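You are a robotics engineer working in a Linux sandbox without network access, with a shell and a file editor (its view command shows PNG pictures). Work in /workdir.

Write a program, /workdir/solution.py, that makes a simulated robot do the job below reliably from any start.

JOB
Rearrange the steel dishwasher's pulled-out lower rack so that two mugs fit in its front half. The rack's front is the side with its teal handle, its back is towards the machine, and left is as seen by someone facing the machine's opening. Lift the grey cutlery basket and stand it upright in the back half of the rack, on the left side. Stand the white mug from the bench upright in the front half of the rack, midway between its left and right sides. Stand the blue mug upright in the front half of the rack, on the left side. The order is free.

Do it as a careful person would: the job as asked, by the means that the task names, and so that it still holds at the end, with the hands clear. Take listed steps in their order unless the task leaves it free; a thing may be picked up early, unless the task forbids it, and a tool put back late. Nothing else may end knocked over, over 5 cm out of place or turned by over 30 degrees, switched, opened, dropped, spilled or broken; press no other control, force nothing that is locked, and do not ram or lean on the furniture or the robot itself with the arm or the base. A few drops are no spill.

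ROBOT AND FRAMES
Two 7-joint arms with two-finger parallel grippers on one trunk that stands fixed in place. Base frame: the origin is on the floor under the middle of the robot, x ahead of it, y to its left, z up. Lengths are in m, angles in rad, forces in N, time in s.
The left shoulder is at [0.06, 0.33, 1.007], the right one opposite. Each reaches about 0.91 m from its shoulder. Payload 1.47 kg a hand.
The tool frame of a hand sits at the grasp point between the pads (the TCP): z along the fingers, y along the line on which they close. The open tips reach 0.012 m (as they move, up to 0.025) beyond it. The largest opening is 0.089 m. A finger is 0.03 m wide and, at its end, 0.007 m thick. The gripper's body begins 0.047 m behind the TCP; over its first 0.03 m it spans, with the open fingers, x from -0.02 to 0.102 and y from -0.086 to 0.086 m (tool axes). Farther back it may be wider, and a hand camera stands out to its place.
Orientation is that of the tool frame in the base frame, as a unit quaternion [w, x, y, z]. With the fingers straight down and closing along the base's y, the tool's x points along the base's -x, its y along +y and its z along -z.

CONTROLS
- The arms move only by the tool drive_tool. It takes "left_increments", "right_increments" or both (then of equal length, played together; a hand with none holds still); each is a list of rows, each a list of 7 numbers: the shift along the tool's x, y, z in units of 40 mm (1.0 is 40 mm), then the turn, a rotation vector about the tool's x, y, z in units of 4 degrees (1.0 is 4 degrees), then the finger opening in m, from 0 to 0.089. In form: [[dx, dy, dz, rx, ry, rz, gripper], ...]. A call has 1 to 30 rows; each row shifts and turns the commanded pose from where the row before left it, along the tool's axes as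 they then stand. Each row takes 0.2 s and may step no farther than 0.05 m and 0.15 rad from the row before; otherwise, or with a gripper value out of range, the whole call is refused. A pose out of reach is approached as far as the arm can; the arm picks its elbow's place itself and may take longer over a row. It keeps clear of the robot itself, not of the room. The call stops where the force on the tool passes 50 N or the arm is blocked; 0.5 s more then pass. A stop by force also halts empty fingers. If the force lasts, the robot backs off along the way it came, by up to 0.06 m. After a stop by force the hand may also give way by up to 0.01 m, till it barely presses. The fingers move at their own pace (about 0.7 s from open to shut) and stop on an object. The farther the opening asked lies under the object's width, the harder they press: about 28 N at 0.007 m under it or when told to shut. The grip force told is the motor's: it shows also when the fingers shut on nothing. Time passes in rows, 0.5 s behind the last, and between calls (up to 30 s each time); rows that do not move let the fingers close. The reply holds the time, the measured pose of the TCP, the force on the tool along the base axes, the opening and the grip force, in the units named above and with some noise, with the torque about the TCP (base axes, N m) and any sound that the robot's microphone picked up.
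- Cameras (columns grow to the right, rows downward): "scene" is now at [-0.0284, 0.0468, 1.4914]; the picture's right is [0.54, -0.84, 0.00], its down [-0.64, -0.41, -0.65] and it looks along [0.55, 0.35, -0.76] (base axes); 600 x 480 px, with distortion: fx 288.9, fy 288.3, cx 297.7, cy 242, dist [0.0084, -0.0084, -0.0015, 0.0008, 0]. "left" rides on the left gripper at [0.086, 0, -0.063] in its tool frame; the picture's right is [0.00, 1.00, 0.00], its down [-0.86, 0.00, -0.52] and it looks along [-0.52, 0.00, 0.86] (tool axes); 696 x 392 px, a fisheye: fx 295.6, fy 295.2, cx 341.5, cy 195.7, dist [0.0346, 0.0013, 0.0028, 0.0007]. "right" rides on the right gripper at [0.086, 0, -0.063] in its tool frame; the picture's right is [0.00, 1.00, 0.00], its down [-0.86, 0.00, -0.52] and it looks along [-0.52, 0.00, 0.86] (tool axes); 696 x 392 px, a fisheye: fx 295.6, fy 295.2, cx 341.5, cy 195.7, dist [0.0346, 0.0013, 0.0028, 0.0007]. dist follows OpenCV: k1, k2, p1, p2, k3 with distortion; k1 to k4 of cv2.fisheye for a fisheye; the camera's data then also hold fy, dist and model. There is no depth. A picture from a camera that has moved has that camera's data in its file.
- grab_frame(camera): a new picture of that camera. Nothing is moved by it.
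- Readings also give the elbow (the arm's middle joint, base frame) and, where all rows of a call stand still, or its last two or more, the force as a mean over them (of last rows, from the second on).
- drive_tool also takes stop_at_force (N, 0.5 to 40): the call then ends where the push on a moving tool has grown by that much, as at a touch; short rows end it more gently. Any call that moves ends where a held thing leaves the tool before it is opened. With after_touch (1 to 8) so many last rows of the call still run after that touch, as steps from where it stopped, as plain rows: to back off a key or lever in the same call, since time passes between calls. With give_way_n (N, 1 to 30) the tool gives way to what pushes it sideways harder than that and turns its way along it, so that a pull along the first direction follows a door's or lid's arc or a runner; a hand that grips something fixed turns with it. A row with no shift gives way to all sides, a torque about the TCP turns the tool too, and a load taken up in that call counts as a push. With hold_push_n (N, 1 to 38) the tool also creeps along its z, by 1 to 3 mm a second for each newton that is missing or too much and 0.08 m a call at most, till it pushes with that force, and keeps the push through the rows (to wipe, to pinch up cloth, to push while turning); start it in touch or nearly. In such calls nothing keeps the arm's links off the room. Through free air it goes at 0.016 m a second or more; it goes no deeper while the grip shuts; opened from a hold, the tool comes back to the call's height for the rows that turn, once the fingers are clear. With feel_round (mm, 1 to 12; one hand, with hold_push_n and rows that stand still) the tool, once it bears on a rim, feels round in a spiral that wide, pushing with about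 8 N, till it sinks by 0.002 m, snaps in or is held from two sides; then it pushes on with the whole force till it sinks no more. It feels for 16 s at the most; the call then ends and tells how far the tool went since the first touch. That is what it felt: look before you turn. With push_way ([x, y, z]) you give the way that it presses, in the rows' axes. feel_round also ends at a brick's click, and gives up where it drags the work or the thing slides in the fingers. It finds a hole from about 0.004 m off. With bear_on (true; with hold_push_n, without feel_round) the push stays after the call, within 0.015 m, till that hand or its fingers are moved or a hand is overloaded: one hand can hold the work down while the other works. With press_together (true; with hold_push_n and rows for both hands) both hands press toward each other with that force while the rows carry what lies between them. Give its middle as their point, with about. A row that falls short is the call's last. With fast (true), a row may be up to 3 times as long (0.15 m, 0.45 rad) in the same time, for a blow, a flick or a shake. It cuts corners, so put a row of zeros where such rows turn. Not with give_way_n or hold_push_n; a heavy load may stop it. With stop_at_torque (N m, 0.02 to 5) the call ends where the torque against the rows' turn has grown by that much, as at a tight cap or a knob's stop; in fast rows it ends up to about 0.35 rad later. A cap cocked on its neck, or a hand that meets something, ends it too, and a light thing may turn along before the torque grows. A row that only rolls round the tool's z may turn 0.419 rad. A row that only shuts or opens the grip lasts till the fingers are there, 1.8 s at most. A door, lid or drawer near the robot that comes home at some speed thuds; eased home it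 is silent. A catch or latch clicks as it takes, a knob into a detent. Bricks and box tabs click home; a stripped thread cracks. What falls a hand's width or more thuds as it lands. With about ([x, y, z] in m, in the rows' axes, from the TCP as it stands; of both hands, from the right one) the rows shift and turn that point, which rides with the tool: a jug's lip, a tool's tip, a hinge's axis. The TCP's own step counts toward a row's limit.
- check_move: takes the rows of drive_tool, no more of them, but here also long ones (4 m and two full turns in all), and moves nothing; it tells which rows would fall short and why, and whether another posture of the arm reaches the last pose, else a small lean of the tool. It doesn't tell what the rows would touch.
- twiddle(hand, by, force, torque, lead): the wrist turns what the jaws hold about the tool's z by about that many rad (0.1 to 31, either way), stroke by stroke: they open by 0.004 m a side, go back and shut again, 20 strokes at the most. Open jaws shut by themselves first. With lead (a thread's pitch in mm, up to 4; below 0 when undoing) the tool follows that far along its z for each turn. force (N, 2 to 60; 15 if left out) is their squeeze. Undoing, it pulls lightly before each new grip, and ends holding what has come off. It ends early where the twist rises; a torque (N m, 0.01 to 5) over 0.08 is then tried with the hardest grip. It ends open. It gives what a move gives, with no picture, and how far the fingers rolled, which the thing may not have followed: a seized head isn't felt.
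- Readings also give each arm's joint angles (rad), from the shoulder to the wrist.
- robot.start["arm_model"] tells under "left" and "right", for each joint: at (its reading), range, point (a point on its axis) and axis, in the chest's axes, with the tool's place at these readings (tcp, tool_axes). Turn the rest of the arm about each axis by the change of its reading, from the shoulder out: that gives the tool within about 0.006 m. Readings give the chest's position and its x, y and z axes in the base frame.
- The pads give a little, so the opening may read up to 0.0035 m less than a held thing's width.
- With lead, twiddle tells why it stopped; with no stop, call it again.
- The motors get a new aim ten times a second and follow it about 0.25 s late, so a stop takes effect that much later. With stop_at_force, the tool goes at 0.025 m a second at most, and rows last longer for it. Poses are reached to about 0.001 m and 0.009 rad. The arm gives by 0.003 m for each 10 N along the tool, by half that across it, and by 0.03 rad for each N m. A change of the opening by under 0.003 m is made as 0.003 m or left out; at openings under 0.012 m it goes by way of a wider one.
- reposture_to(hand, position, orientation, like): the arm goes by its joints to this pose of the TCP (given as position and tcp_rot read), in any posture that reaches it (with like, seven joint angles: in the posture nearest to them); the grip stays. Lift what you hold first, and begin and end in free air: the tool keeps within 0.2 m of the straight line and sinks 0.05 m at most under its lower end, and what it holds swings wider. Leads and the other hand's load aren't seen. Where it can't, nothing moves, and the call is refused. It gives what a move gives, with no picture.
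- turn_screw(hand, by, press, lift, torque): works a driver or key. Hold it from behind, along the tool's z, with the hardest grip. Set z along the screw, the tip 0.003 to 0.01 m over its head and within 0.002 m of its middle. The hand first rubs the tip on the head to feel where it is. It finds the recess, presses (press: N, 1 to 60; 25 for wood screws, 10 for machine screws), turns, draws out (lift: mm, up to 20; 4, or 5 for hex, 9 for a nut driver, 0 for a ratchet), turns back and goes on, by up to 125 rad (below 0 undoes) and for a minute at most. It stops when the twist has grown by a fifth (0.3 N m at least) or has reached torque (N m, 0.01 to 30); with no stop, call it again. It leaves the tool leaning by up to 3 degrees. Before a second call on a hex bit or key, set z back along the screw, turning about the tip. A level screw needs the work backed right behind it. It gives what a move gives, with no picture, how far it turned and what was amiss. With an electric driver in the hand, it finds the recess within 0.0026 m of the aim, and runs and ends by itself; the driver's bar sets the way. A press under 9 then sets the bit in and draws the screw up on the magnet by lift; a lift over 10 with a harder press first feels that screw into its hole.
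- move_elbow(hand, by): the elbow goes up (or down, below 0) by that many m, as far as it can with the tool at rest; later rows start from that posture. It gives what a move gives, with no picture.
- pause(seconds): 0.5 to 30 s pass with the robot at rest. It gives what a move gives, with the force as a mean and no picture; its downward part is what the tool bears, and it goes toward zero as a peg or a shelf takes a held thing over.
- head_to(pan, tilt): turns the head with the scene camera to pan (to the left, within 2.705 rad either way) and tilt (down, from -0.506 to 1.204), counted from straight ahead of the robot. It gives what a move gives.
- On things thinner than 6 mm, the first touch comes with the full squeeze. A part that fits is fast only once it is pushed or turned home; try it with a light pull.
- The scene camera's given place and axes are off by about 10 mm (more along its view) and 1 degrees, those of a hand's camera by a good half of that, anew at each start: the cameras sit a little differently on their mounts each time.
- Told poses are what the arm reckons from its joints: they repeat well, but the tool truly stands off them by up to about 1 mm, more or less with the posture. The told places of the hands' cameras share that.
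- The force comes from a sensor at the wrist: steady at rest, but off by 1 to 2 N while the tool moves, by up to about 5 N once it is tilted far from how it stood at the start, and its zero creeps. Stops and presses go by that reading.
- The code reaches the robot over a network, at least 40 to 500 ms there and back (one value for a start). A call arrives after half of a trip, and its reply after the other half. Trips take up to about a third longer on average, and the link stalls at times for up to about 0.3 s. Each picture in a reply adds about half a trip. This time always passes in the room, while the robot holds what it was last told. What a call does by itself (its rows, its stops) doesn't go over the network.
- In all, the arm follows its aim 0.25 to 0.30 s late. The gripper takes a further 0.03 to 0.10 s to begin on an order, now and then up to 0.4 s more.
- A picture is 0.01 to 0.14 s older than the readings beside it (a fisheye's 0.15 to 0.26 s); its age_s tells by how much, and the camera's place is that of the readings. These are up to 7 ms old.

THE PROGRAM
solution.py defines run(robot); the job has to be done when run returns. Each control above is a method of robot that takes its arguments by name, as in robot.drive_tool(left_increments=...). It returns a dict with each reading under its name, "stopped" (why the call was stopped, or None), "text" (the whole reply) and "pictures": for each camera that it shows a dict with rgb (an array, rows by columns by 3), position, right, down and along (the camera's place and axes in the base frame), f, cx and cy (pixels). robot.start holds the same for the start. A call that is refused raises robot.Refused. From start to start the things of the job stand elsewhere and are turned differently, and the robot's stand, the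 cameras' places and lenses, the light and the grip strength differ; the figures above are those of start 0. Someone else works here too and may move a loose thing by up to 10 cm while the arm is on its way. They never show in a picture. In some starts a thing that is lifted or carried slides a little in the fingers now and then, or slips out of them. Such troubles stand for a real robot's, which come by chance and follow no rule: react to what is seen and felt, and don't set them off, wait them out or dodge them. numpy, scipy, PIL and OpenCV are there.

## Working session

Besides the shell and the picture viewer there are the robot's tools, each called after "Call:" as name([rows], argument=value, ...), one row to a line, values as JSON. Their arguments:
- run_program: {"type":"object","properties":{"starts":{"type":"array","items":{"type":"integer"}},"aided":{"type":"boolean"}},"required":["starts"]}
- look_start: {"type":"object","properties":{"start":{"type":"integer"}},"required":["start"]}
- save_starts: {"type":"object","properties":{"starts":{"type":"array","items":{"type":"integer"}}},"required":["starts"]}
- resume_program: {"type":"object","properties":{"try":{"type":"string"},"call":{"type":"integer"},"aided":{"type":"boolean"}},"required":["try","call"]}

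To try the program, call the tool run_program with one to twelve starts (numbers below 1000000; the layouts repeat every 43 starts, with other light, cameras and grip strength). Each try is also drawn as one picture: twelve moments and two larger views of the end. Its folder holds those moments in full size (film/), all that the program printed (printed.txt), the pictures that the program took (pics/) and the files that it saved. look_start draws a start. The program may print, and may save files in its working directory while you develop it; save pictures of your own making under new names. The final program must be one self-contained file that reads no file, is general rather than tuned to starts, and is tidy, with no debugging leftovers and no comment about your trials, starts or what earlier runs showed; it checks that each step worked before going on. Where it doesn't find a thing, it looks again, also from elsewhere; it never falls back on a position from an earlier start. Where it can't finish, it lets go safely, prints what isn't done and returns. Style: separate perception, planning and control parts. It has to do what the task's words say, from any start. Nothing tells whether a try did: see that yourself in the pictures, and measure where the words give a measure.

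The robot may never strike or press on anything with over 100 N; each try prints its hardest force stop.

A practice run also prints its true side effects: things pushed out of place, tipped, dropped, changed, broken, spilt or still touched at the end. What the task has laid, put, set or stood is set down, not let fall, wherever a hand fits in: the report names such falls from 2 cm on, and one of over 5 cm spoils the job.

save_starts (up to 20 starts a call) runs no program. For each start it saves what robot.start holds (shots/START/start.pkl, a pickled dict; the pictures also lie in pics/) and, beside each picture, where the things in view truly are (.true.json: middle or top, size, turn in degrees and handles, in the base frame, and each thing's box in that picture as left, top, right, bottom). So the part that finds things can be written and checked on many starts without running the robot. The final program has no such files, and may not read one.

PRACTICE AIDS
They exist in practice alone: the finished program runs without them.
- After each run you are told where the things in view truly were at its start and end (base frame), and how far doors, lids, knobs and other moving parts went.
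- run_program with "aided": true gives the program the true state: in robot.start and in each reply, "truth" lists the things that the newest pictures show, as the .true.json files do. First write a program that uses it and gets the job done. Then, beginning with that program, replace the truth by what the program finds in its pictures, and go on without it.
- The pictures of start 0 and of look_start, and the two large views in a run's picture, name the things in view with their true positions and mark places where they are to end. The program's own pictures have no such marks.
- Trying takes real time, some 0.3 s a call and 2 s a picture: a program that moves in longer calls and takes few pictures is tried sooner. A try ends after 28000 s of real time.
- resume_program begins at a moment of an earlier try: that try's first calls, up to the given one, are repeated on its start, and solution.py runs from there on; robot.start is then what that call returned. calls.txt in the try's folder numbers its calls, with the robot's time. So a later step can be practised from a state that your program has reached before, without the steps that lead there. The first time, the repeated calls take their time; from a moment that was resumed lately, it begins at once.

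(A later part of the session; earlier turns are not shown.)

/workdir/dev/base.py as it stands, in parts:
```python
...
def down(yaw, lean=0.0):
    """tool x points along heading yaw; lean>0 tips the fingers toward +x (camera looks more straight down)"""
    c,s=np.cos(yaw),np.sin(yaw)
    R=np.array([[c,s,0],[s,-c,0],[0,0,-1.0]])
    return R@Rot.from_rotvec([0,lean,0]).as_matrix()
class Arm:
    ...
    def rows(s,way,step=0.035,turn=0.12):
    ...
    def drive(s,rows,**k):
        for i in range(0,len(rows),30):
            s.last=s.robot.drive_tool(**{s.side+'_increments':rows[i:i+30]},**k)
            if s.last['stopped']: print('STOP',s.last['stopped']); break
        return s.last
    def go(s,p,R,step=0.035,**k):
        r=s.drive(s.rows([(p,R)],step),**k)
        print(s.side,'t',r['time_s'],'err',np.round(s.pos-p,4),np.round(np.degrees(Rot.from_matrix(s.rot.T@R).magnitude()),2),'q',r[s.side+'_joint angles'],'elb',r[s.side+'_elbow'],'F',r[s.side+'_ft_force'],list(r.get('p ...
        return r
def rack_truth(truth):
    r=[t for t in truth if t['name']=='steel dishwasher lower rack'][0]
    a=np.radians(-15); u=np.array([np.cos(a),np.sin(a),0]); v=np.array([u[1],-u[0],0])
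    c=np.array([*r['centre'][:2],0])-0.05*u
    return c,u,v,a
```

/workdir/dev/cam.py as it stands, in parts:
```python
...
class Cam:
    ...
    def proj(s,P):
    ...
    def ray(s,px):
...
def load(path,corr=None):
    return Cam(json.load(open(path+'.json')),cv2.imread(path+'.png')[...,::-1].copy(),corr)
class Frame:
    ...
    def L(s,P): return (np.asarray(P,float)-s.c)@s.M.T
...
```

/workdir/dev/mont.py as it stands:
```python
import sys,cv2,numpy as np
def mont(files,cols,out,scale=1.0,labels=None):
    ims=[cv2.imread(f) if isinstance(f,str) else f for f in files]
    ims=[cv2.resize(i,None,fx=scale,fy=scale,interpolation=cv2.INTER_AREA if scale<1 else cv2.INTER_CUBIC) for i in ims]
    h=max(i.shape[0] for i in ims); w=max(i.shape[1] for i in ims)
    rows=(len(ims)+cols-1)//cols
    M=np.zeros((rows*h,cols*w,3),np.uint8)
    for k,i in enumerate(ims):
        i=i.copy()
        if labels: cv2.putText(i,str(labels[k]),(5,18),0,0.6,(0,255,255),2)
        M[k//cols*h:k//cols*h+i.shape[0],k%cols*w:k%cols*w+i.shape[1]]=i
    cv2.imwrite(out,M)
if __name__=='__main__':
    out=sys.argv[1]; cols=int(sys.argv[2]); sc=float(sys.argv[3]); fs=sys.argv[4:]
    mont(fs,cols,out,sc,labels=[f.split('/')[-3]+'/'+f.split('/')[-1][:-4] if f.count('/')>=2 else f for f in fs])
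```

View /workdir/v/a.png

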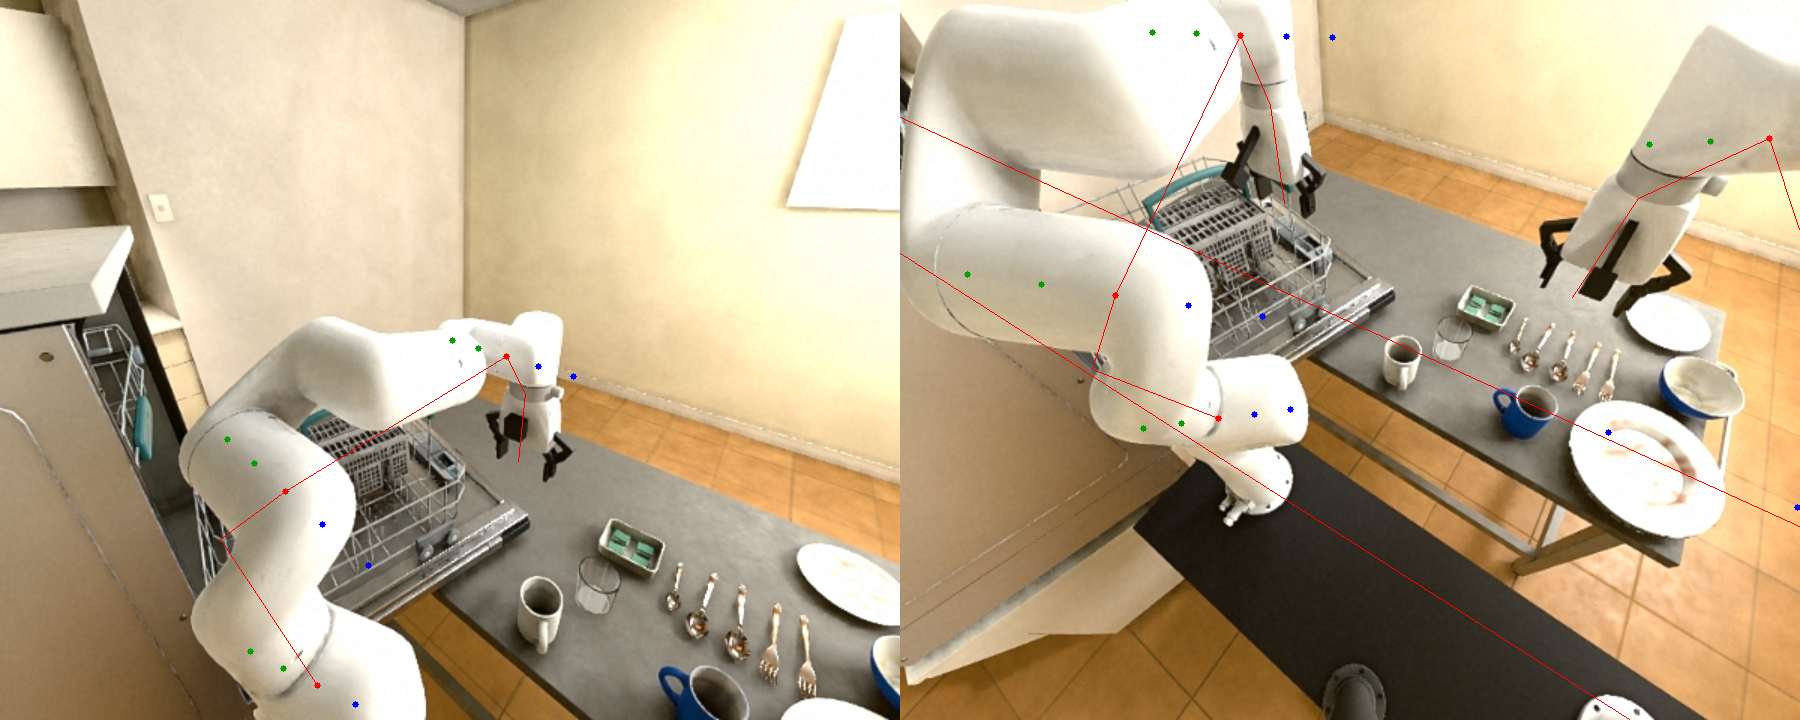

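```bash
cd /workdir && cat > dev/t3.py <<'E'
import sys; sys.path.insert(0,'dev')
from cam import *; from mont import mont
from scipy.optimize import least_squares
from scipy.ndimage import map_coordinates
np.set_printoptions(suppress=True,precision=4,linewidth=150)
# photometric bundle: ridge centres of floor wires in ortho views
ns=(7,9,12,15,17,19,31)
F=Frame([0.359,0.8025],np.radians(-15))
cams=[load(f'runs/004_start0/pics/{n:03d}_left') for n in ns]
for n,c in zip(ns,cams): print(n,F.L(c.p))
sift=cv2.SIFT_create(contrastThreshold=0.02)
G=[cv2.resize(cv2.cvtColor(c.rgb,cv2.COLOR_RGB2GRAY),None,fx=2,fy=2,interpolation=cv2.INTER_CUBIC) for c in cams]
KD=[sift.detectAndCompute(g,None) for g in G]
M=[]
for i in range(len(ns)):
  for j in range(i):
    if np.linalg.norm(cams[i].p-cams[j].p)<0.03: continue
    for a,b in cv2.BFMatcher().knnMatch(KD[i][1],KD[j][1],k=2):
        if a.distance<0.75*b.distance: M.append((i,j,*((np.array(KD[i][0][a.queryIdx].pt)+0.5)/2-0.5),*((np.array(KD[j][0][a.trainIdx].pt)+0.5)/2-0.5)))
M=np.array(M); print(len(M))
def res(x):
    cs=[Cam(c.d,c.rgb,x) for c in cams]; r=np.zeros(len(M))
    for i in range(len(ns)):
      for j in range(i):
        m=(M[:,0]==i)&(M[:,1]==j)
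        if m.any():
            a=cs[i].ray(M[m,2:4]); b=cs[j].ray(M[m,4:6]); t=cs[i].p-cs[j].p; t/=np.linalg.norm(t)
            n=np.cross(t,a); n2=np.cross(t,b); r[m]=(n*b).sum(1)/np.sqrt((n*n).sum(1)+(n2*n2).sum(1))*295
    return r
r=res(np.zeros(6)); M=M[abs(r)<10]; M=M[np.hypot(M[:,2]-M[:,4],M[:,3]-M[:,5])>5]
s=least_squares(lambda x:np.r_[res(x),x[:3]/0.005*0.5,x[3:]/0.01*0.5],np.zeros(6),loss='cauchy',f_scale=0.5,x_scale=0.01)
r=res(s.x); print(s.x,len(M),(abs(r)<1).sum(),np.median(abs(r)))
np.save('dev/corr0.npy',s.x)
E
python3 dev/t3.py
```

```text
7 [-0.0074  0.1237  1.318 ]
9 [0.1557 0.1614 1.2169]
12 [0.0075 0.1594 1.2184]
15 [0.1477 0.3863 1.2126]
17 [0.0013 0.3855 1.214 ]
19 [0.1484 0.4546 1.075 ]
31 [0.1548 0.3802 1.264 ]
4191
[ 0.0017 -0.0019  0.0011 -0.018  -0.0002  0.0129] 1226 753 0.58050348791598
```

```bash
cd /workdir && cat > dev/e3.py <<'E'
def run(robot):
    L=Arm(robot,'left'); Rr=Arm(robot,'right')
    T=robot.start['truth']
    c,u,v,a=rack_truth(T)
    W=lambda U,V,Z:c+U*u+V*v+[0,0,Z]
    def snap(cam='left'): return robot.grab_frame(camera=cam)
    L.last=Rr.go([0.25,-0.35,1.15],Rr.rot)
    L.go(L.pos+0.15*u,L.rot)
    for U,V,Z,yaw,lean in [(0.1,0.14,1.15,180,0.3),(0.1,0.0,1.17,180,0.2),(0.12,0.2,1.05,180,0.3),(0.08,0.12,1.15,90,0.0),(0.05,0.12,1.15,0,0.0),(0.05,0.16,1.05,0,0.0),(0.08,0.16,1.15,0,-0.1),(0.08,0.12,1.15,90,0.0),(0.1,0.0,1.12,180,0.17)]:
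        L.go(W(U,V,Z),down(a+np.radians(yaw),lean)); snap()
    b=[t for t in T if t['name']=='cutlery basket'][0]['centre']
    R=down(a+np.pi,0.17); p=np.array([b[0],b[1],1.037])
    L.grip=0.06; L.go(p+[0,0,0.06],R); snap()
    L.go(p,R,step=0.02); snap()
    L.grip=0; r=L.drive([[0]*7]); print(r['left_gripper_width'],r['left_grasp_force'],r['left_ft_force'],r['left_moment']); snap()
    L.go(p+[0,0,0.09],R,step=0.015); r=robot.pause(seconds=0.5); print(r['text']); snap()
    q=W(-0.1,0.156,1.037)
    L.go(q+[0,0,0.09],R,step=0.02); snap()
    r=L.go(q-[0,0,0.01],R,step=0.01,stop_at_force=6); print(r['text']); snap()
    L.grip=0.06; L.drive([[0]*6+[0.06]]); snap()
    L.go(L.pos+[0,0,0.06]+0.03*u,R)
    L.go(W(0.1,0.14,1.15),R); g=snap(); print(g['truth'])
E
cat dev/base.py dev/e3.py > solution.py
```

```text
(no output)
```

Call:
run_program(starts=[1], aided=true)

```text
start 1: the program ran to its end; ended at 61 s after 38 calls; force stops 0; side effects: none; picture: runs/006_start1/film.png
truly, at the start (base frame, m): cutlery basket middle [0.414, 0.754, 0.946], turned 75.0 degrees; lower rack back left spot top [0.174, 0.628, 0.837], turned 75.0 degrees; mug middle [0.44, 0.307, 0.757], turned 44.0 degrees; lower rack front middle spot top [0.407, 0.727, 0.837], turned 75.0 degrees; mug middle [0.483, 0.003, 0.757], turned 176.0 degrees; lower rack front left spot top [0.367, 0.577, 0.837], turned 75.0 degrees; left basket lid middle [0.401, 0.707, 0.965], turned to -0.0 degrees (shut 0.0, open 86.0); right basket lid middle [0.426, 0.801, 0.965], turned to -0.0 degrees (shut 0.0, open 86.0); steel dishwasher lower rack middle [0.358, 0.74, 0.88], slid to 0.525 (shut 0.0, open 0.525); steel dishwasher upper rack middle [-0.155, 0.826, 1.185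], slid to 0.0 (shut 0.0, open 0.44); steel dishwasher door middle [0.384, 0.733, 0.764], turned to 90.0 degrees (shut 0.0, open 90.0); steel dishwasher salt cap middle [-0.067, 0.677, 0.778], turned 90.0 degrees
truly, at the end (base frame, m): cutlery basket middle [0.173, 0.631, 0.946], turned 75.0 degrees; mug middle [0.44, 0.307, 0.757], turned 44.0 degrees; lower rack front middle spot top [0.407, 0.727, 0.837], turned 75.0 degrees; mug middle [0.483, 0.003, 0.757], turned 176.0 degrees; lower rack front left spot top [0.367, 0.577, 0.837], turned 75.0 degrees; right basket lid middle [0.185, 0.678, 0.965], turned to -0.0 degrees (shut 0.0, open 86.0); left basket lid middle [0.16, 0.584, 0.965], turned to -0.0 degrees (shut 0.0, open 86.0); steel dishwasher lower rack middle [0.358, 0.74, 0.88], slid to 0.525 (shut 0.0, open 0.525); steel dishwasher cover release key middle [0.598, 0.585, 0.812], slid to -0.0 (shut 0.0, open 0.002); steel dishwasher door middle [0.384, 0.733, 0.764], turned to 90.0 degrees (shut 0.0, open 90.0); steel dishwasher tablet cover middle [0.628, 0.697, 0.814], slid to 0.066 (shut 0.0, open 0.066)
truly, parts that move: left basket lid turns from 0 (shut) to 86 (open) degrees: -0 at the start, -0 to -0 on the way, -0 at the end; right basket lid turns from 0 (shut) to 86 (open) degrees: -0 at the start, -0 to -0 on the way, -0 at the end; steel dishwasher lower rack slides from 0 (shut) to 525 (open) mm: 525 at the start, 525 to 525 on the way, 525 at the end; steel dishwasher upper rack slides from 0 (shut) to 440 (open) mm: 0 at the start, 0 to 0 on the way, 0 at the end; steel dishwasher door turns from 0 (shut) to 90 (open) degrees: 90 at the start, 90 to 90 on the way, 90 at the end; steel dishwasher cover release key slides from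 0 (shut) to 2 (open) mm: -0 at the start, -0 to -0 on the way, -0 at the end; steel dishwasher tablet cover slides from 0 (shut) to 66 (open) mm: 66 at the start, 66 to 66 on the way, 66 at the end
.0]]
head pan, tilt: [0.717, 0.888]
stopped in row 10 (left hand): the force on the tool changed by as much as was asked; the commanded pose now lies on the row's line, as far along as the tool got
left t 57.9 err [-0.0004  0.0002  0.0003] 0.16 q [-1.066, -0.48, 0.052, 2.119, -0.138, 1.553, 1.866] elb [0.019, 0.251, 1.2912] F [0.4, -0.3, -0.3] []
left t 60.2 err [ 0.0001 -0.0004  0.0005] 0.35 q [-0.944, -0.126, 0.295, 1.632, -0.099, 1.73, 2.21] elb [0.08, 0.3322, 1.304] F [0.2, 0.0, 0.2] []
[{'name': 'cutlery basket', 'centre': [0.173, 0.631, 0.946], 'size': [0.164, 0.227, 0.219], 'yaw': 75.0, 'tilt': 0, 'foot_top_z': [0.837, 1.056], 'handles': [[0.173, 0.631, 1.049]]}, {'name': 'mug', 'centre': [0.44, 0.307, 0.757], 'size': [0.116, 0.078, 0.095], 'yaw': 44.0, 'tilt': 0, 'foot_top_z': [0.71, 0.805], 'handles': [[0.478, 0.344, 0.765]]}, {'name': 'lower rack front middle spot', 'top': [0.407, 0.727, 0.837], 'size': [0.184, 0.244], 'yaw': 75.0}, {'name': 'mug', 'centre': [0.483, 0.003, 0.757], 'size': [0.116, 0.078, 0.095], 'yaw': 176.0, 'tilt': 0, 'foot_top_z': [0.71, 0.805], 'handles': [[0.43, 0.007, 0.765]]}, {'name': 'lower rack front left spot', 'top': [0.367, 0.577, 0.837], 'size': [0.184, 0.244], 'yaw': 75.0}, {'name': 'right basket lid', 'centre': [0.185, 0.678, 0.965], 'handles': [[0.195, 0.715, 0.965]], 'moves': 'turns', 'axis': [0.97, -0.26, 0.0], 'pivot': [0.176, 0.642, 0.965], 'now': -0.0, 'shut_open': [0.0, 86.0]}, {'name': 'left basket lid', 'centre': [0.16, 0.584, 0.965], 'handles': [[0.15, 0.547, 0.965]], 'moves': 'turns', 'axis': [-0.97, 0.26, 0.0], 'pivot': [0.17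, 0.619, 0.965], 'now': -0.0, 'shut_open': [0.0, 86.0]}, {'name': 'steel dishwasher lower rack', 'centre': [0.358, 0.74, 0.88], 'handles': [[0.562, 0.684, 1.02]], 'moves': 'slides', 'axis': [0.97, -0.26, 0.0], 'now': 0.525, 'shut_open': [0.0, 0.525]}, {'name': 'steel dishwasher cover release key', 'centre': [0.598, 0.585, 0.812], 'handles': [[0.598, 0.585, 0.816]], 'moves': 'slides', 'axis': [0.0, 0.0, -1.0], 'now': -0.0, 'shut_open': [0.0, 0.002]}, {'name': 'steel dishwasher door', 'centre': [0.384, 0.733, 0.764], 'handles': [[0.606, 0.674, 0.742], [0.697, 0.649, 0.766]], 'moves': 'turns', 'axis': [0.26, 0.97, 0.0], 'pivot': [0.093, 0.81, 0.785], 'now': 90.0, 'shut_open': [0.0, 90.0]}, {'name': 'steel dishwasher tablet cover', 'centre': [0.628, 0.697, 0.814], 'handles': [[0.622, 0.675, 0.819]], 'moves': 'slides', 'axis': [0.26, 0.97, 0.0], 'now': 0.066, 'shut_open': [0.0, 0.066]}]
```

```bash
cd /workdir && grep -v "^right\|^chest\|^head" runs/006_start1/printed.txt | cut -c1-190 | head -48; ls runs/006_start1/pics/*.png | xargs -n1 basename | tr '\n' ' '; python3 dev/mont.py v/a.png 3 0.9 $(ls runs/006_start1/pics/*_left.png | tail -n +2 | head -18)
```

```text
left t 4.9 err [-0.0001 -0.0002  0.0005] 0.16 q [-1.196, -0.112, 0.272, 1.635, 0.028, 1.613, 2.218] elb [0.08, 0.3409, 1.3041] F [0.3, 0.0, -0.1] []
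left t 6.6 err [-0.0004  0.0001  0.    ] 0.47 q [-1.03, -0.056, 0.45, 1.562, -0.206, 1.819, 2.264] elb [0.095, 0.3443, 1.302] F [-0.1, -0.2, -0.1] []
left t 9.2 err [ 0.0003 -0.0008 -0.0002] 0.33 q [-1.021, 0.443, 0.445, 0.878, -0.367, 1.976, 2.152] elb [0.1669, 0.4621, 1.251] F [0.9, -0.1, 0.2] []
left t 12.1 err [-0.0002 -0.0005 -0.0013] 0.22 q [-0.993, -0.208, 0.497, 1.983, -0.106, 1.56, 2.381] elb [0.0731, 0.3028, 1.3032] F [0.3, -0.2, -0.1] []
left t 16.4 err [0.0004 0.0008 0.0016] 0.26 q [-0.923, -0.188, 0.133, 1.71, 0.024, 1.614, 0.515] elb [0.063, 0.323, 1.3048] F [0.1, -0.1, 0.3] []
left t 20.8 err [0.0002 0.0008 0.0001] 0.26 q [-0.829, -0.236, -0.002, 1.763, -0.005, 1.613, -1.093] elb [0.0482, 0.3171, 1.3042] F [0.3, -0.1, 0.0] []
left t 23.1 err [-0.0001 -0.0009 -0.0004] 0.35 q [-0.794, -0.398, 0.014, 2.194, 0.0, 1.349, -1.044] elb [0.0151, 0.2829, 1.2971] F [0.2, 0.2, 0.1] []
left t 25.1 err [-0.0009 -0.0002 -0.0004] 0.35 q [-0.756, -0.257, 0.075, 1.772, -0.058, 1.679, -0.955] elb [0.046, 0.3108, 1.3042] F [0.3, 0.1, -0.3] []
left t 29.4 err [0.0004 0.0004 0.0009] 0.21 q [-0.894, -0.185, 0.106, 1.709, 0.019, 1.618, 0.525] elb [0.063, 0.3238, 1.3051] F [0.2, -0.3, 0.1] []
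left t 33.7 err [-0.0001  0.0003 -0.0006] 0.33 q [-0.925, 0.297, 0.188, 1.218, -0.201, 1.724, 2.115] elb [0.1491, 0.4321, 1.2721] F [0.0, 0.1, -0.3] []
left t 35.6 err [-0.0002  0.0005  0.0001] 0.34 q [-0.932, 0.37, 0.173, 1.183, -0.208, 1.676, 2.094] elb [0.1591, 0.448, 1.262] F [-0.1, 0.1, 0.1] []
left t 37.9 err [ 0.0002 -0.0007  0.0002] 0.28 q [-0.934, 0.335, 0.157, 1.401, -0.199, 1.499, 2.124] elb [0.153, 0.4419, 1.2668] F [0.0, -0.3, -0.1] []
0.0185 27.5 [-0.1, -0.1, -0.2] [0.07, -0.17, 0.01]
left t 42.7 err [-0.0002  0.      0.0003] 0.28 q [-0.89, 0.421, 0.133, 1.014, -0.204, 1.798, 2.08] elb [0.171, 0.4558, 1.253] F [0.0, -0.1, -3.1] []
time_s: 44.1
left_position: [0.4141, 0.7538, 1.1274]
left_tcp_rot: [-0.085, 0.128, 0.988, 0.01]
left_ft_force: [0.2, 0.0, -2.9]
left_mean force: [0.21, 0.02, -3.01]
left_moment: [0.0, 0.03, -0.02]
left_gripper_width: 0.0185
left_grasp_force: 26.6
left_joint angles: [-0.89, 0.422, 0.134, 1.014, -0.204, 1.798, 2.08]
left_elbow: [0.171, 0.4558, 1.253]
left t 48.4 err [ 0.0003  0.0013 -0.0018] 0.52 q [-1.094, -0.492, 0.009, 2.053, -0.159, 1.614, 1.782] elb [0.0181, 0.2478, 1.29] F [0.4, 0.0, -3.1] []
STOP stopped in row 10 (left hand): the force on the tool changed by as much as was asked; the commanded pose now lies on the row's line, as far along as the tool got
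left t 53.8 err [0.0003 0.0013 0.0105] 0.48 q [-1.091, -0.527, 0.0, 2.33, -0.169, 1.372, 1.829] elb [0.013, 0.239, 1.287] F [0.1, 0.6, -2.9] []
time_s: 53.8
left_position: [0.173, 0.6294, 1.0375]
left_tcp_rot: [-0.083, 0.129, 0.988, 0.015]
left_ft_force: [0.1, 0.6, -2.9]
left_moment: [0.09, -0.02, -0.03]
left_gripper_width: 0.0185
left_grasp_force: 27.0
left_joint angles: [-1.091, -0.527, 0.0, 2.33, -0.169, 1.372, 1.829]
left_elbow: [0.013, 0.239, 1.287]
left joints allow a turn about the tool's z of: [6.109, -2.443]
stopped in row 10 (left hand): the force on the tool changed by as much as was asked; the commanded pose now lies on the row's line, as far along as the tool got
left t 57.9 err [-0.0004  0.0002  0.0003] 0.16 q [-1.066, -0.48, 0.052, 2.119, -0.138, 1.553, 1.866] elb [0.019, 0.251, 1.2912] F [0.4, -0.3, -0.3] []
left t 60.2 err [ 0.0001 -0.0004  0.0005] 0.35 q [-0.944, -0.126, 0.295, 1.632, -0.099, 1.73, 2.21] elb [0.08, 0.3322, 1.304] F [0.2, 0.0, 0.2] []
[{'name': 'cutlery basket', 'centre': [0.173, 0.631, 0.946], 'size': [0.164, 0.227, 0.219], 'yaw': 75.0, 'tilt': 0, 'foot_top_z': [0.837, 1.056], 'handles': [[0.173, 0.631, 1.049]]}, {'name'
000_left.png 000_right.png 000_scene.png 005_left.png 007_left.png 010_left.png 012_left.png 015_left.png 017_left.png 019_left.png 022_left.png 024_left.png 027_left.png 029_left.png 031_left.png 035_left.png 038_left.png 041_left.png 043_left.png 047_left.png 
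```

View /workdir/v/a.png

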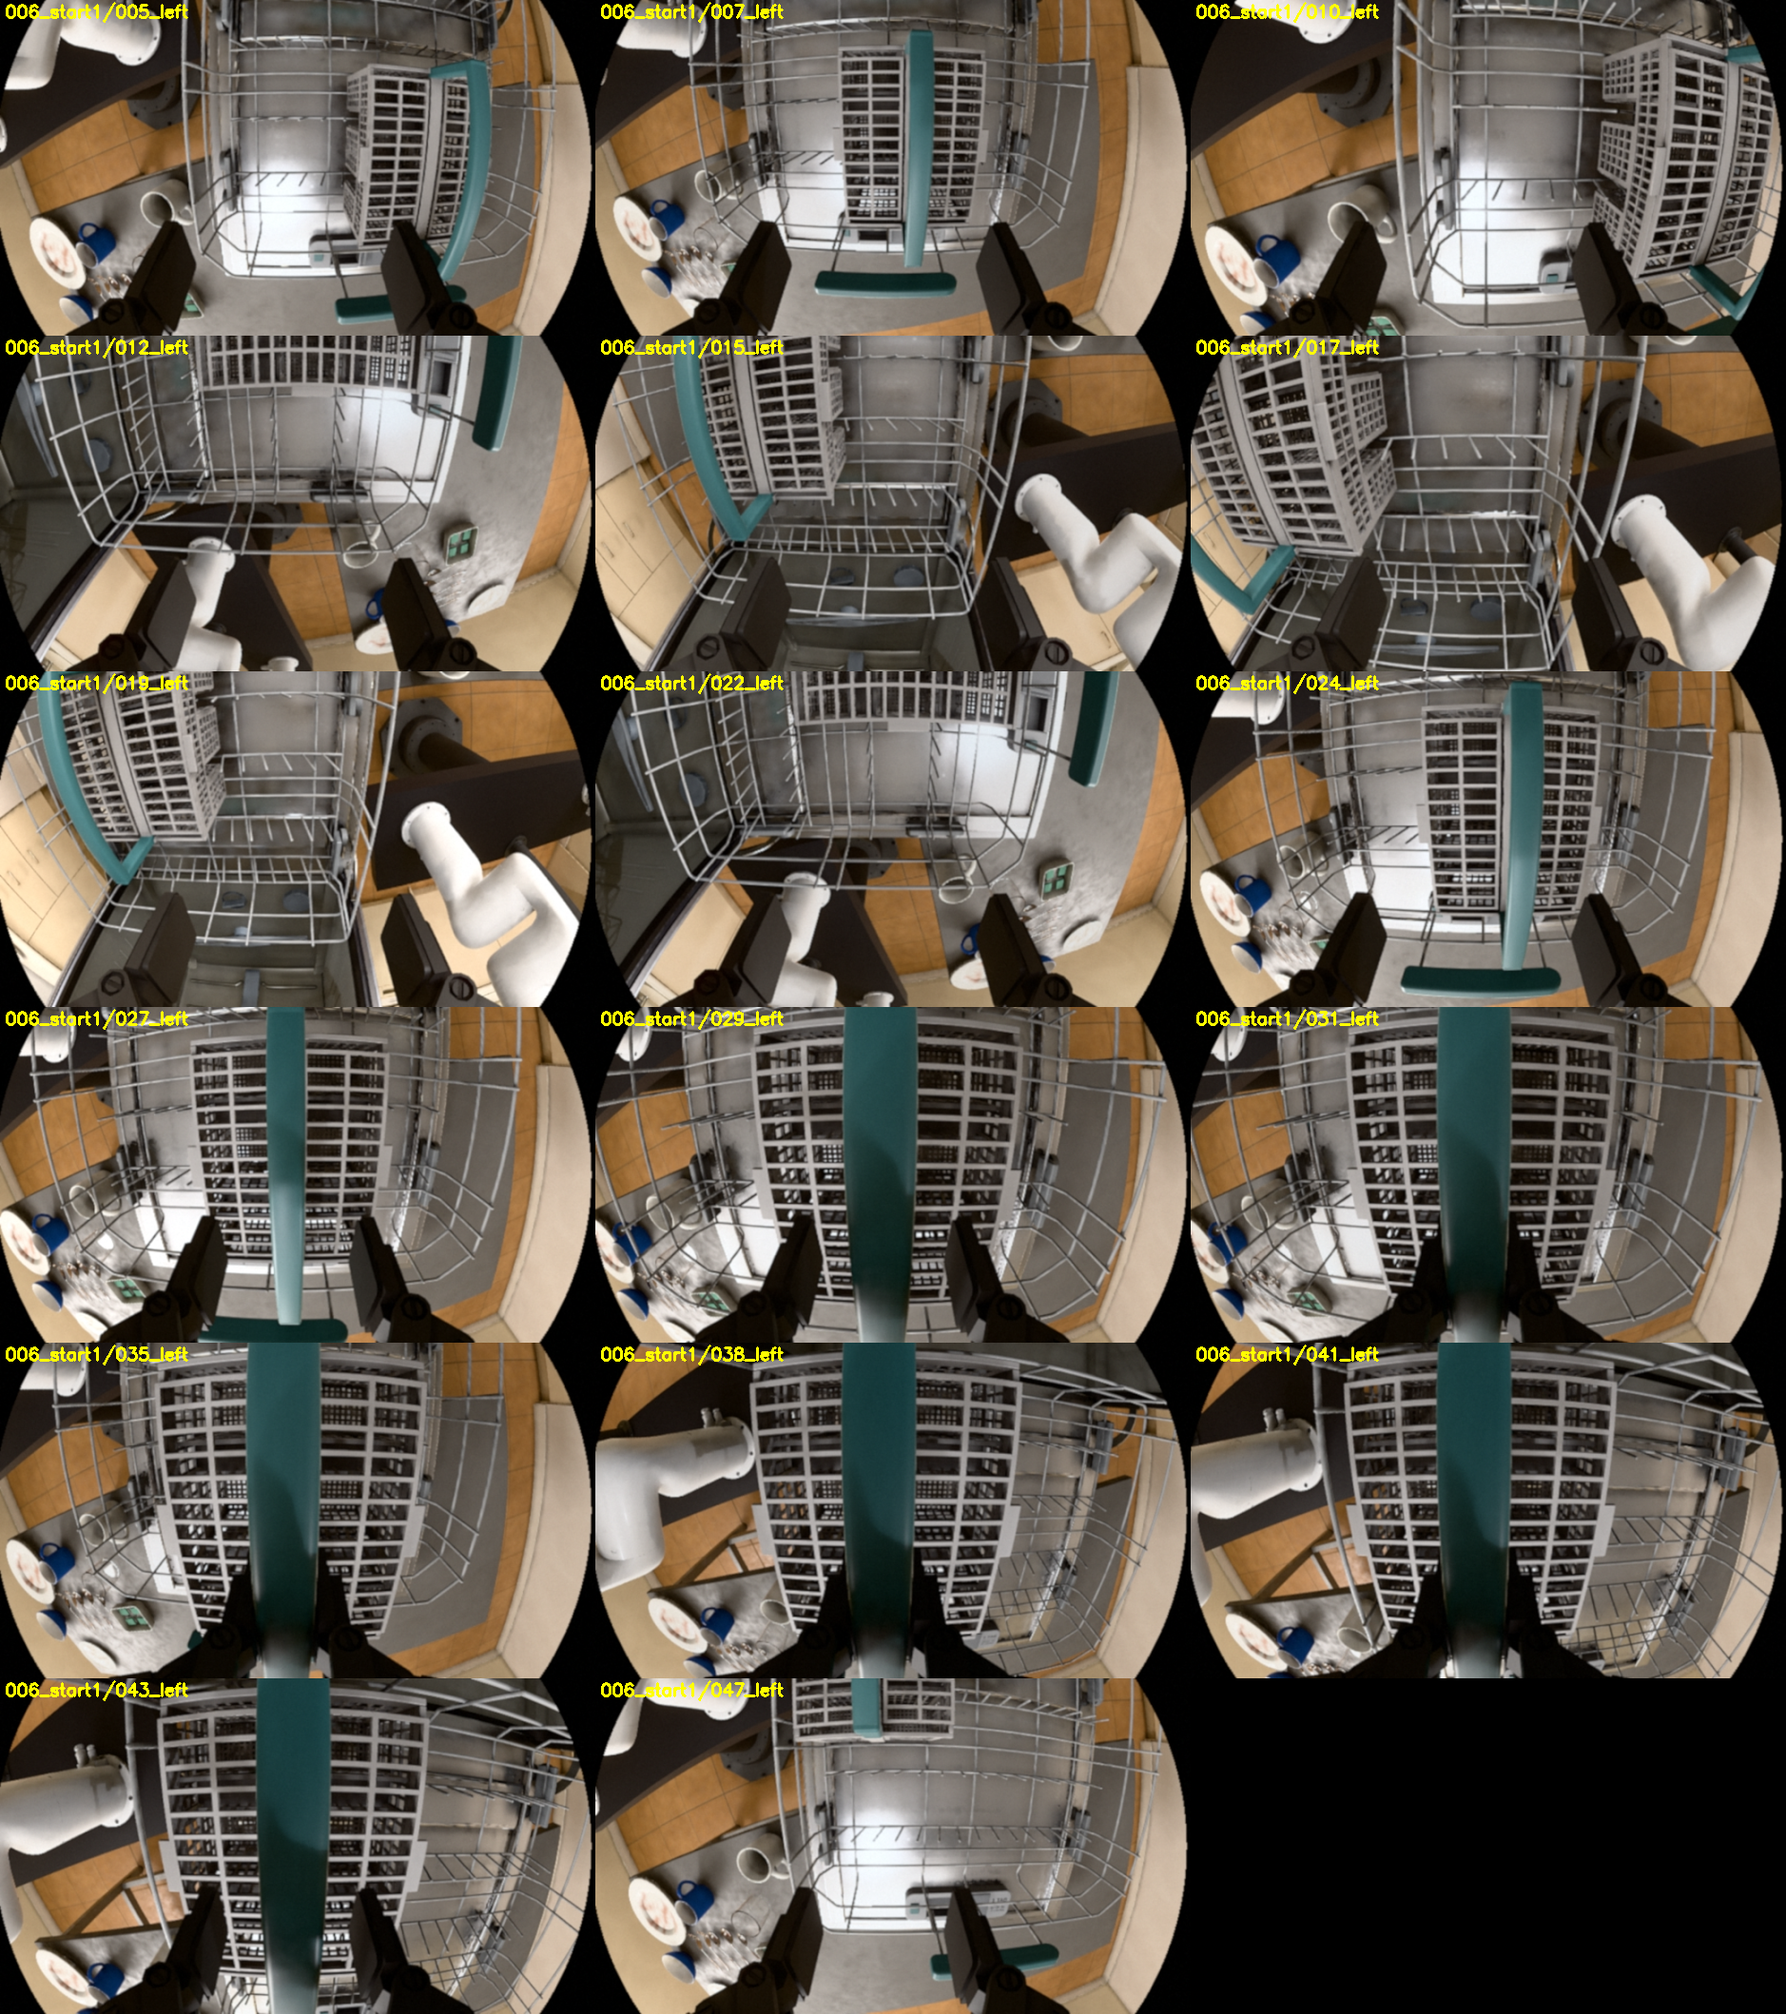

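```bash
cd /workdir && cat > dev/t4.py <<'E'
import sys; sys.path.insert(0,'dev')
from cam import *; from mont import mont
from scipy.optimize import least_squares
from scipy.ndimage import map_coordinates, gaussian_filter
np.set_printoptions(suppress=True,precision=4,linewidth=150)
ns=(5,7,10,12,15,17,19,24,47)
F=Frame([0.3102,0.7525],np.radians(-15))
cams=[load(f'runs/006_start1/pics/{n:03d}_left') for n in ns]
def hess(c,s=1.1):
    g=np.log(c.rgb.astype(float).mean(2)+20)
    return [gaussian_filter(g,s,order=o) for o in ((0,2),(1,1),(2,0))]
H=[hess(c) for c in cams]
def hidden(P,cp,lo,hi):
    d=cp-P; 
    with np.errstate(all='ignore'):
        t0=(lo-P)/d; t1=(hi-P)/d
    return np.maximum(np.minimum(t0,t1).max(1),0)<np.minimum(np.maximum(t0,t1).min(1),1)
U0=np.array([-0.218,-0.187,-0.145,-0.056,-0.015,0.015,0.056,0.145,0.185,0.215]); V0=np.array([-0.233,-0.19,-0.105,0.0,0.08,0.194,0.233])
def model(x):
    U=x[7:17]; V=x[17:24]; z=x[6]; P=[];D=[]
    for u in U:
        for v in np.arange(-0.22,0.22,0.012): P.append([u,v,z]); D.append([0,1,0])
    for v in V:
        for u in np.arange(-0.2,0.2,0.012): P.append([u,v,z]); D.append([1,0,0])
    return np.array(P),np.array(D,float)
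def measure(c,h,P,D,rng):
    p=c.proj(F.W(P)); t=c.proj(F.W(P+0.002*D))-p; t/=np.linalg.norm(t,axis=1,keepdims=True); n=np.c_[-t[:,1],t[:,0]]
    s=np.arange(-rng,rng+0.01,0.25); q=p[:,None]+s[None,:,None]*n[:,None]
    r=0
    for k in (-2,0,2):
        qq=q+k*t[:,None]
        a,b,cc=[map_coordinates(x,[qq[...,1],qq[...,0]],order=1) for x in h]
        r=r+a*n[:,0:1]**2+2*b*n[:,0:1]*n[:,1:2]+cc*n[:,1:2]**2
    r=np.maximum(-r,0.7*r)/3; i=r.argmax(1); ok=(i>0)&(i<len(s)-1)&(r.max(1)>0.025)&(p[:,0]>20)&(p[:,0]<670)&(p[:,1]>4)&(p[:,1]<388)
    ok&=~((p[:,1]>245)&((p[:,0]<245)|(p[:,0]>430)))
    return p+s[i,None]*n,n,ok
x=np.r_[np.zeros(6),0.835,U0,V0]
if __name__=='__main__':
  for rng in (9,7,5,4,3,2.5,2.5):
    P,D=model(x); obs=[]
    for n,c,h in zip(ns,cams,H):
        cc=Cam(c.d,c.rgb,x[:6]); q,nn,ok=measure(cc,h,P,D,rng)
        b=np.array([0.1,-0.028,0]) if n<40 else np.array([-0.1,0.154,0])
        ok&=~hidden(P,F.L(cc.p),b+[-0.12,-0.088,0.83],b+[0.12,0.088,0.97])&~hidden(P,F.L(cc.p),b+[-0.12,-0.015,0.83],b+[0.12,0.015,1.06])
        obs.append((q,nn,ok))
    x0=np.r_[np.zeros(6),0.835,U0,V0]
    def res(x):
        P,D=model(x); r=[]
        for c,(q,nn,ok) in zip(cams,obs): r.append(((Cam(c.d,c.rgb,x[:6]).proj(F.W(P[ok]))-q[ok])*nn[ok]).sum(1))
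        return np.r_[np.concatenate(r),(x[6:]-x0[6:])*(1000 if rng>5 else 10)]
    s=least_squares(res,x,loss='cauchy',f_scale=rng/5,x_scale=0.01); x=s.x
    print(rng,len(s.fun),np.median(abs(s.fun)),x[:7])
  print(x[7:17],x[17:]); np.save('dev/x1.npy',x)
E
python3 dev/t4.py
```

```text
9 2140 0.36586728429950444 [ 0.0028  0.0011  0.0008  0.0032 -0.0052 -0.0023  0.8348]
7 2168 0.2976624544626284 [ 0.003   0.001   0.001   0.0032 -0.0055 -0.0026  0.8346]
5 2152 0.2663578737075111 [ 0.003   0.0011  0.0007  0.0031 -0.0055 -0.0025  0.8347]
4 2135 0.26058649580772164 [ 0.003   0.0011  0.0006  0.0032 -0.0055 -0.0024  0.8346]
3 2121 0.2607070861569167 [ 0.0031  0.001   0.0008  0.0031 -0.0056 -0.0025  0.8345]
2.5 2132 0.2587622380453224 [ 0.0031  0.001   0.0006  0.003  -0.0055 -0.0023  0.8346]
2.5 2130 0.25646249203498045 [ 0.0031  0.001   0.0008  0.0031 -0.0057 -0.0023  0.8345]
[-0.2159 -0.186  -0.1454 -0.0548 -0.0145  0.0158  0.0559  0.1465  0.1853  0.2156] [-0.2337 -0.1936 -0.1078  0.0017  0.0793  0.1959  0.2368]
```

```bash
cd /workdir && cat > dev/t5.py <<'E'
import sys; sys.path.insert(0,'dev')
from t4 import *
x=np.load('dev/x1.npy')
cs=[Cam(c.d,c.rgb,x[:6]) for c in cams]
def resp(P,D,idx=None):
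    out=[]
    for k,(c,h) in enumerate(zip(cs,H)):
        if idx and k not in idx: continue
        p=c.proj(F.W(P)); t=c.proj(F.W(P+0.002*np.array(D)))-p; t/=np.linalg.norm(t,axis=-1,keepdims=True)
        a,b,cc=[map_coordinates(y,[p[...,1],p[...,0]],order=1) for y in h]
        r=a*t[...,1]**2-2*b*t[...,0]*t[...,1]+cc*t[...,0]**2
        out.append(np.clip(np.maximum(-r,0.5*r),0,0.1))
    return np.mean(out,0)
from scipy.ndimage import maximum_filter
def peaks(M,a,b,n=14):
    m=(M==maximum_filter(M,9)); i,j=np.nonzero(m); o=np.argsort(-M[i,j])[:n]
    return [(round(a[j[k]],4),round(b[i[k]],4),round(M[i[k],j[k]],3)) for k in o]
z=np.arange(1.06,0.82,-0.001); v=np.arange(-0.3,0.3,0.001)
P=np.zeros((len(z),len(v),3)); P[...,1]=v; P[...,2]=z[:,None]
M=0
for u in np.arange(-0.2,0.2,0.02): P[...,0]=u; M=M+resp(P,[1,0,0])/20
print('along u',[tuple(map(float,p)) for p in peaks(M,v,z,30) if abs(p[0])>0.21]); A=M
P=np.zeros((len(z),len(v),3)); P[...,0]=v; P[...,2]=z[:,None]
M=0
for u in np.arange(-0.2,0.2,0.02): P[...,1]=u; M=M+resp(P,[0,1,0])/20
print('along v',[tuple(map(float,p)) for p in peaks(M,v,z,60) if abs(p[0])>0.21]); B=M
ims=[(np.clip(m/m.max(),0,1)*255).astype(np.uint8) for m in (A,B)]
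for u in (-0.1454,-0.055,0.0559,0.1465):
    P=np.zeros((len(z),len(v),3)); P[...,1]=v; P[...,2]=z[:,None]; P[...,0]=u
    M=resp(P,[0,0.1,1]); ims.append((np.clip(M/M.max(),0,1)*255).astype(np.uint8))
    best=[]
    for lean in np.arange(-0.3,0.31,0.02):
        zz=np.arange(0.845,0.895,0.003); Q=np.zeros((len(zz),len(v),3)); Q[...,0]=u; Q[...,2]=zz[:,None]; Q[...,1]=v+lean*(zz[:,None]-0.835)
        pr=resp(Q,[0,lean,1]).mean(0); best.append((pr.var(),lean,pr))
    _,lean,pr=max(best,key=lambda b:b[0]); print(u,lean,np.round(v[(pr==maximum_filter(pr,21))],3))
mont([cv2.cvtColor(i,cv2.COLOR_GRAY2BGR) for i in ims],2,'v/a.png',1.3)
E
python3 dev/t5.py
```

```text
along u [(0.257, 0.908, 0.074), (0.257, 0.969, 0.072), (0.237, 0.834, 0.057), (-0.255, 0.908, 0.051), (0.272, 0.936, 0.042), (-0.273, 0.894, 0.04), (0.239, 0.93, 0.04), (0.297, 0.864, 0.04), (0.226, 0.871, 0.039), (0.281, 0.92, 0.038), (0.224, 0.855, 0.038), (0.229, 0.866, 0.038), (0.22, 0.881, 0.038), (0.299, 0.857, 0.037), (0.299, 0.877, 0.037), (0.245, 0.942, 0.037), (0.293, 0.891, 0.036), (0.275, 0.861, 0.036), (-0.236, 0.831, 0.035), (0.227, 0.946, 0.035), (0.286, 0.843, 0.035), (0.244, 0.999, 0.035)]
along v [(-0.215, 0.836, 0.036), (0.259, 0.901, 0.036), (0.272, 0.881, 0.034), (0.26, 0.961, 0.034)]
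-0.1454 0.20000000000000046 [-0.3   -0.288 -0.248 -0.216 -0.186 -0.156 -0.126 -0.096 -0.065 -0.035 -0.004  0.025  0.055  0.085  0.116  0.146  0.176  0.206  0.23   0.247  0.265
  0.29 ]
-0.055 0.20000000000000046 [-0.269 -0.25  -0.217 -0.187 -0.156 -0.127 -0.095 -0.065 -0.035 -0.004  0.026  0.055  0.085  0.116  0.146  0.176  0.207  0.284]
0.0559 0.18000000000000044 [-0.292 -0.22  -0.205 -0.179 -0.121 -0.099 -0.063 -0.002  0.035  0.057  0.087  0.116  0.147  0.177  0.207  0.254  0.284]
0.1465 0.22000000000000047 [-0.261 -0.214 -0.199 -0.183 -0.155 -0.139 -0.109 -0.075 -0.033 -0.007  0.006  0.029  0.054  0.086  0.111  0.141  0.172  0.202  0.222  0.236  0.283
  0.299]
```

View /workdir/v/a.png

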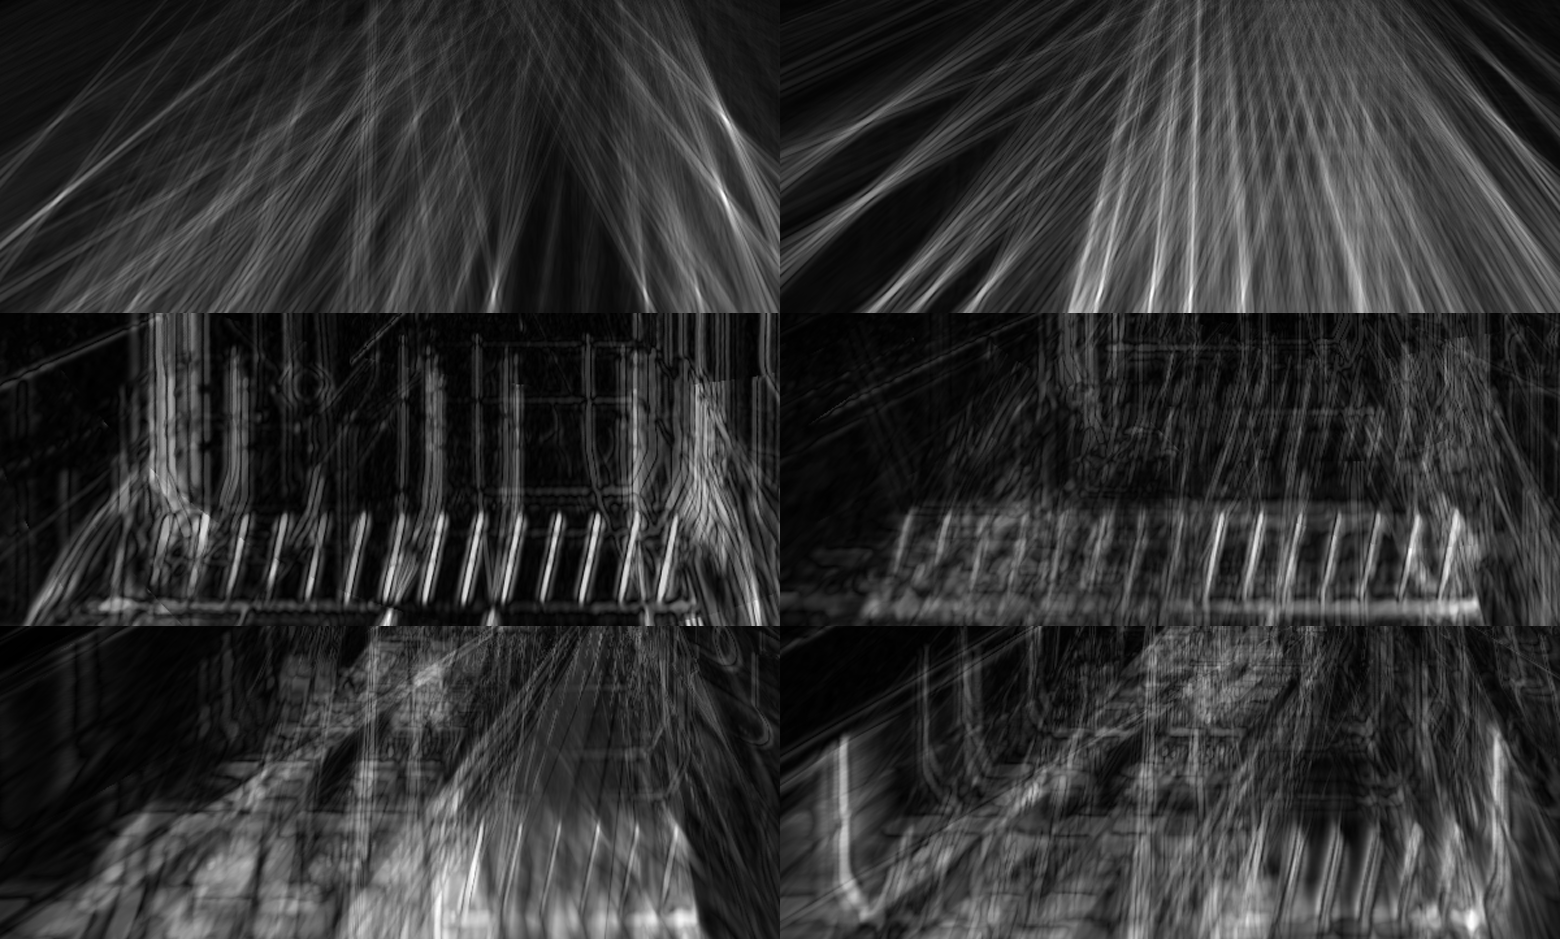

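```bash
cd /workdir && cat > dev/e4.py <<'E'
def run(robot):
    L=Arm(robot,'left')
    c,u,v,a=rack_truth([{'name':'steel dishwasher lower rack','centre':[0.358,0.7397]}])
    W=lambda U,V,Z:c+U*u+V*v+[0,0,Z]
    def snap(cam='left'): return robot.grab_frame(camera=cam)
    def turn(p,y0,y1):
        n=int(abs(y1-y0)//60)+1; p0=L.pos
        r=L.drive(L.rows([(p0+(np.array(p)-p0)*k/n,down(np.radians(y0+(y1-y0)*k/n))) for k in range(1,n+1)]))
        print('turn',np.round(L.pos-p,4),r['left_joint angles'],r['left_gripper_width'])
    y=165
    for m,yaw,V in (([0.44,0.307],44-50,0.0),([0.483,0.003],176-50,0.155)):
        L.grip=0.089
        turn([*m,1.08],y,yaw); snap(); R=down(np.radians(yaw))
        L.go([*m,0.93],R); snap()
        L.go([*m,0.85],R); snap()
        L.go([*m,0.78],R,step=0.02,stop_at_force=8); snap()
        L.grip=0.0; r=L.drive([[0]*7]); print('grip',r['left_gripper_width'],r['left_grasp_force'],r['left_ft_force'],r['left_moment']); snap()
        L.go([*m,1.08],R); snap()
        y=25; turn(W(0.1,V,1.08),yaw,y); R=down(np.radians(y)); snap()
        L.go(W(0.1,V,0.99),R); snap()
        r=L.go(W(0.1,V,0.89),R,step=0.01,stop_at_force=5); print('z',L.pos,r['left_gripper_width']); snap()
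        r=robot.pause(seconds=0.5); print(r['left_mean force'])
        L.grip=0.089; L.drive([[0]*6+[0.089]]); snap()
        L.go(L.pos+[0,0,0.17],R); g=snap(); print([t for t in g['truth'] if t['name']=='mug'])
E
cat dev/base.py dev/e4.py > solution.py
```

```text
(no output)
```

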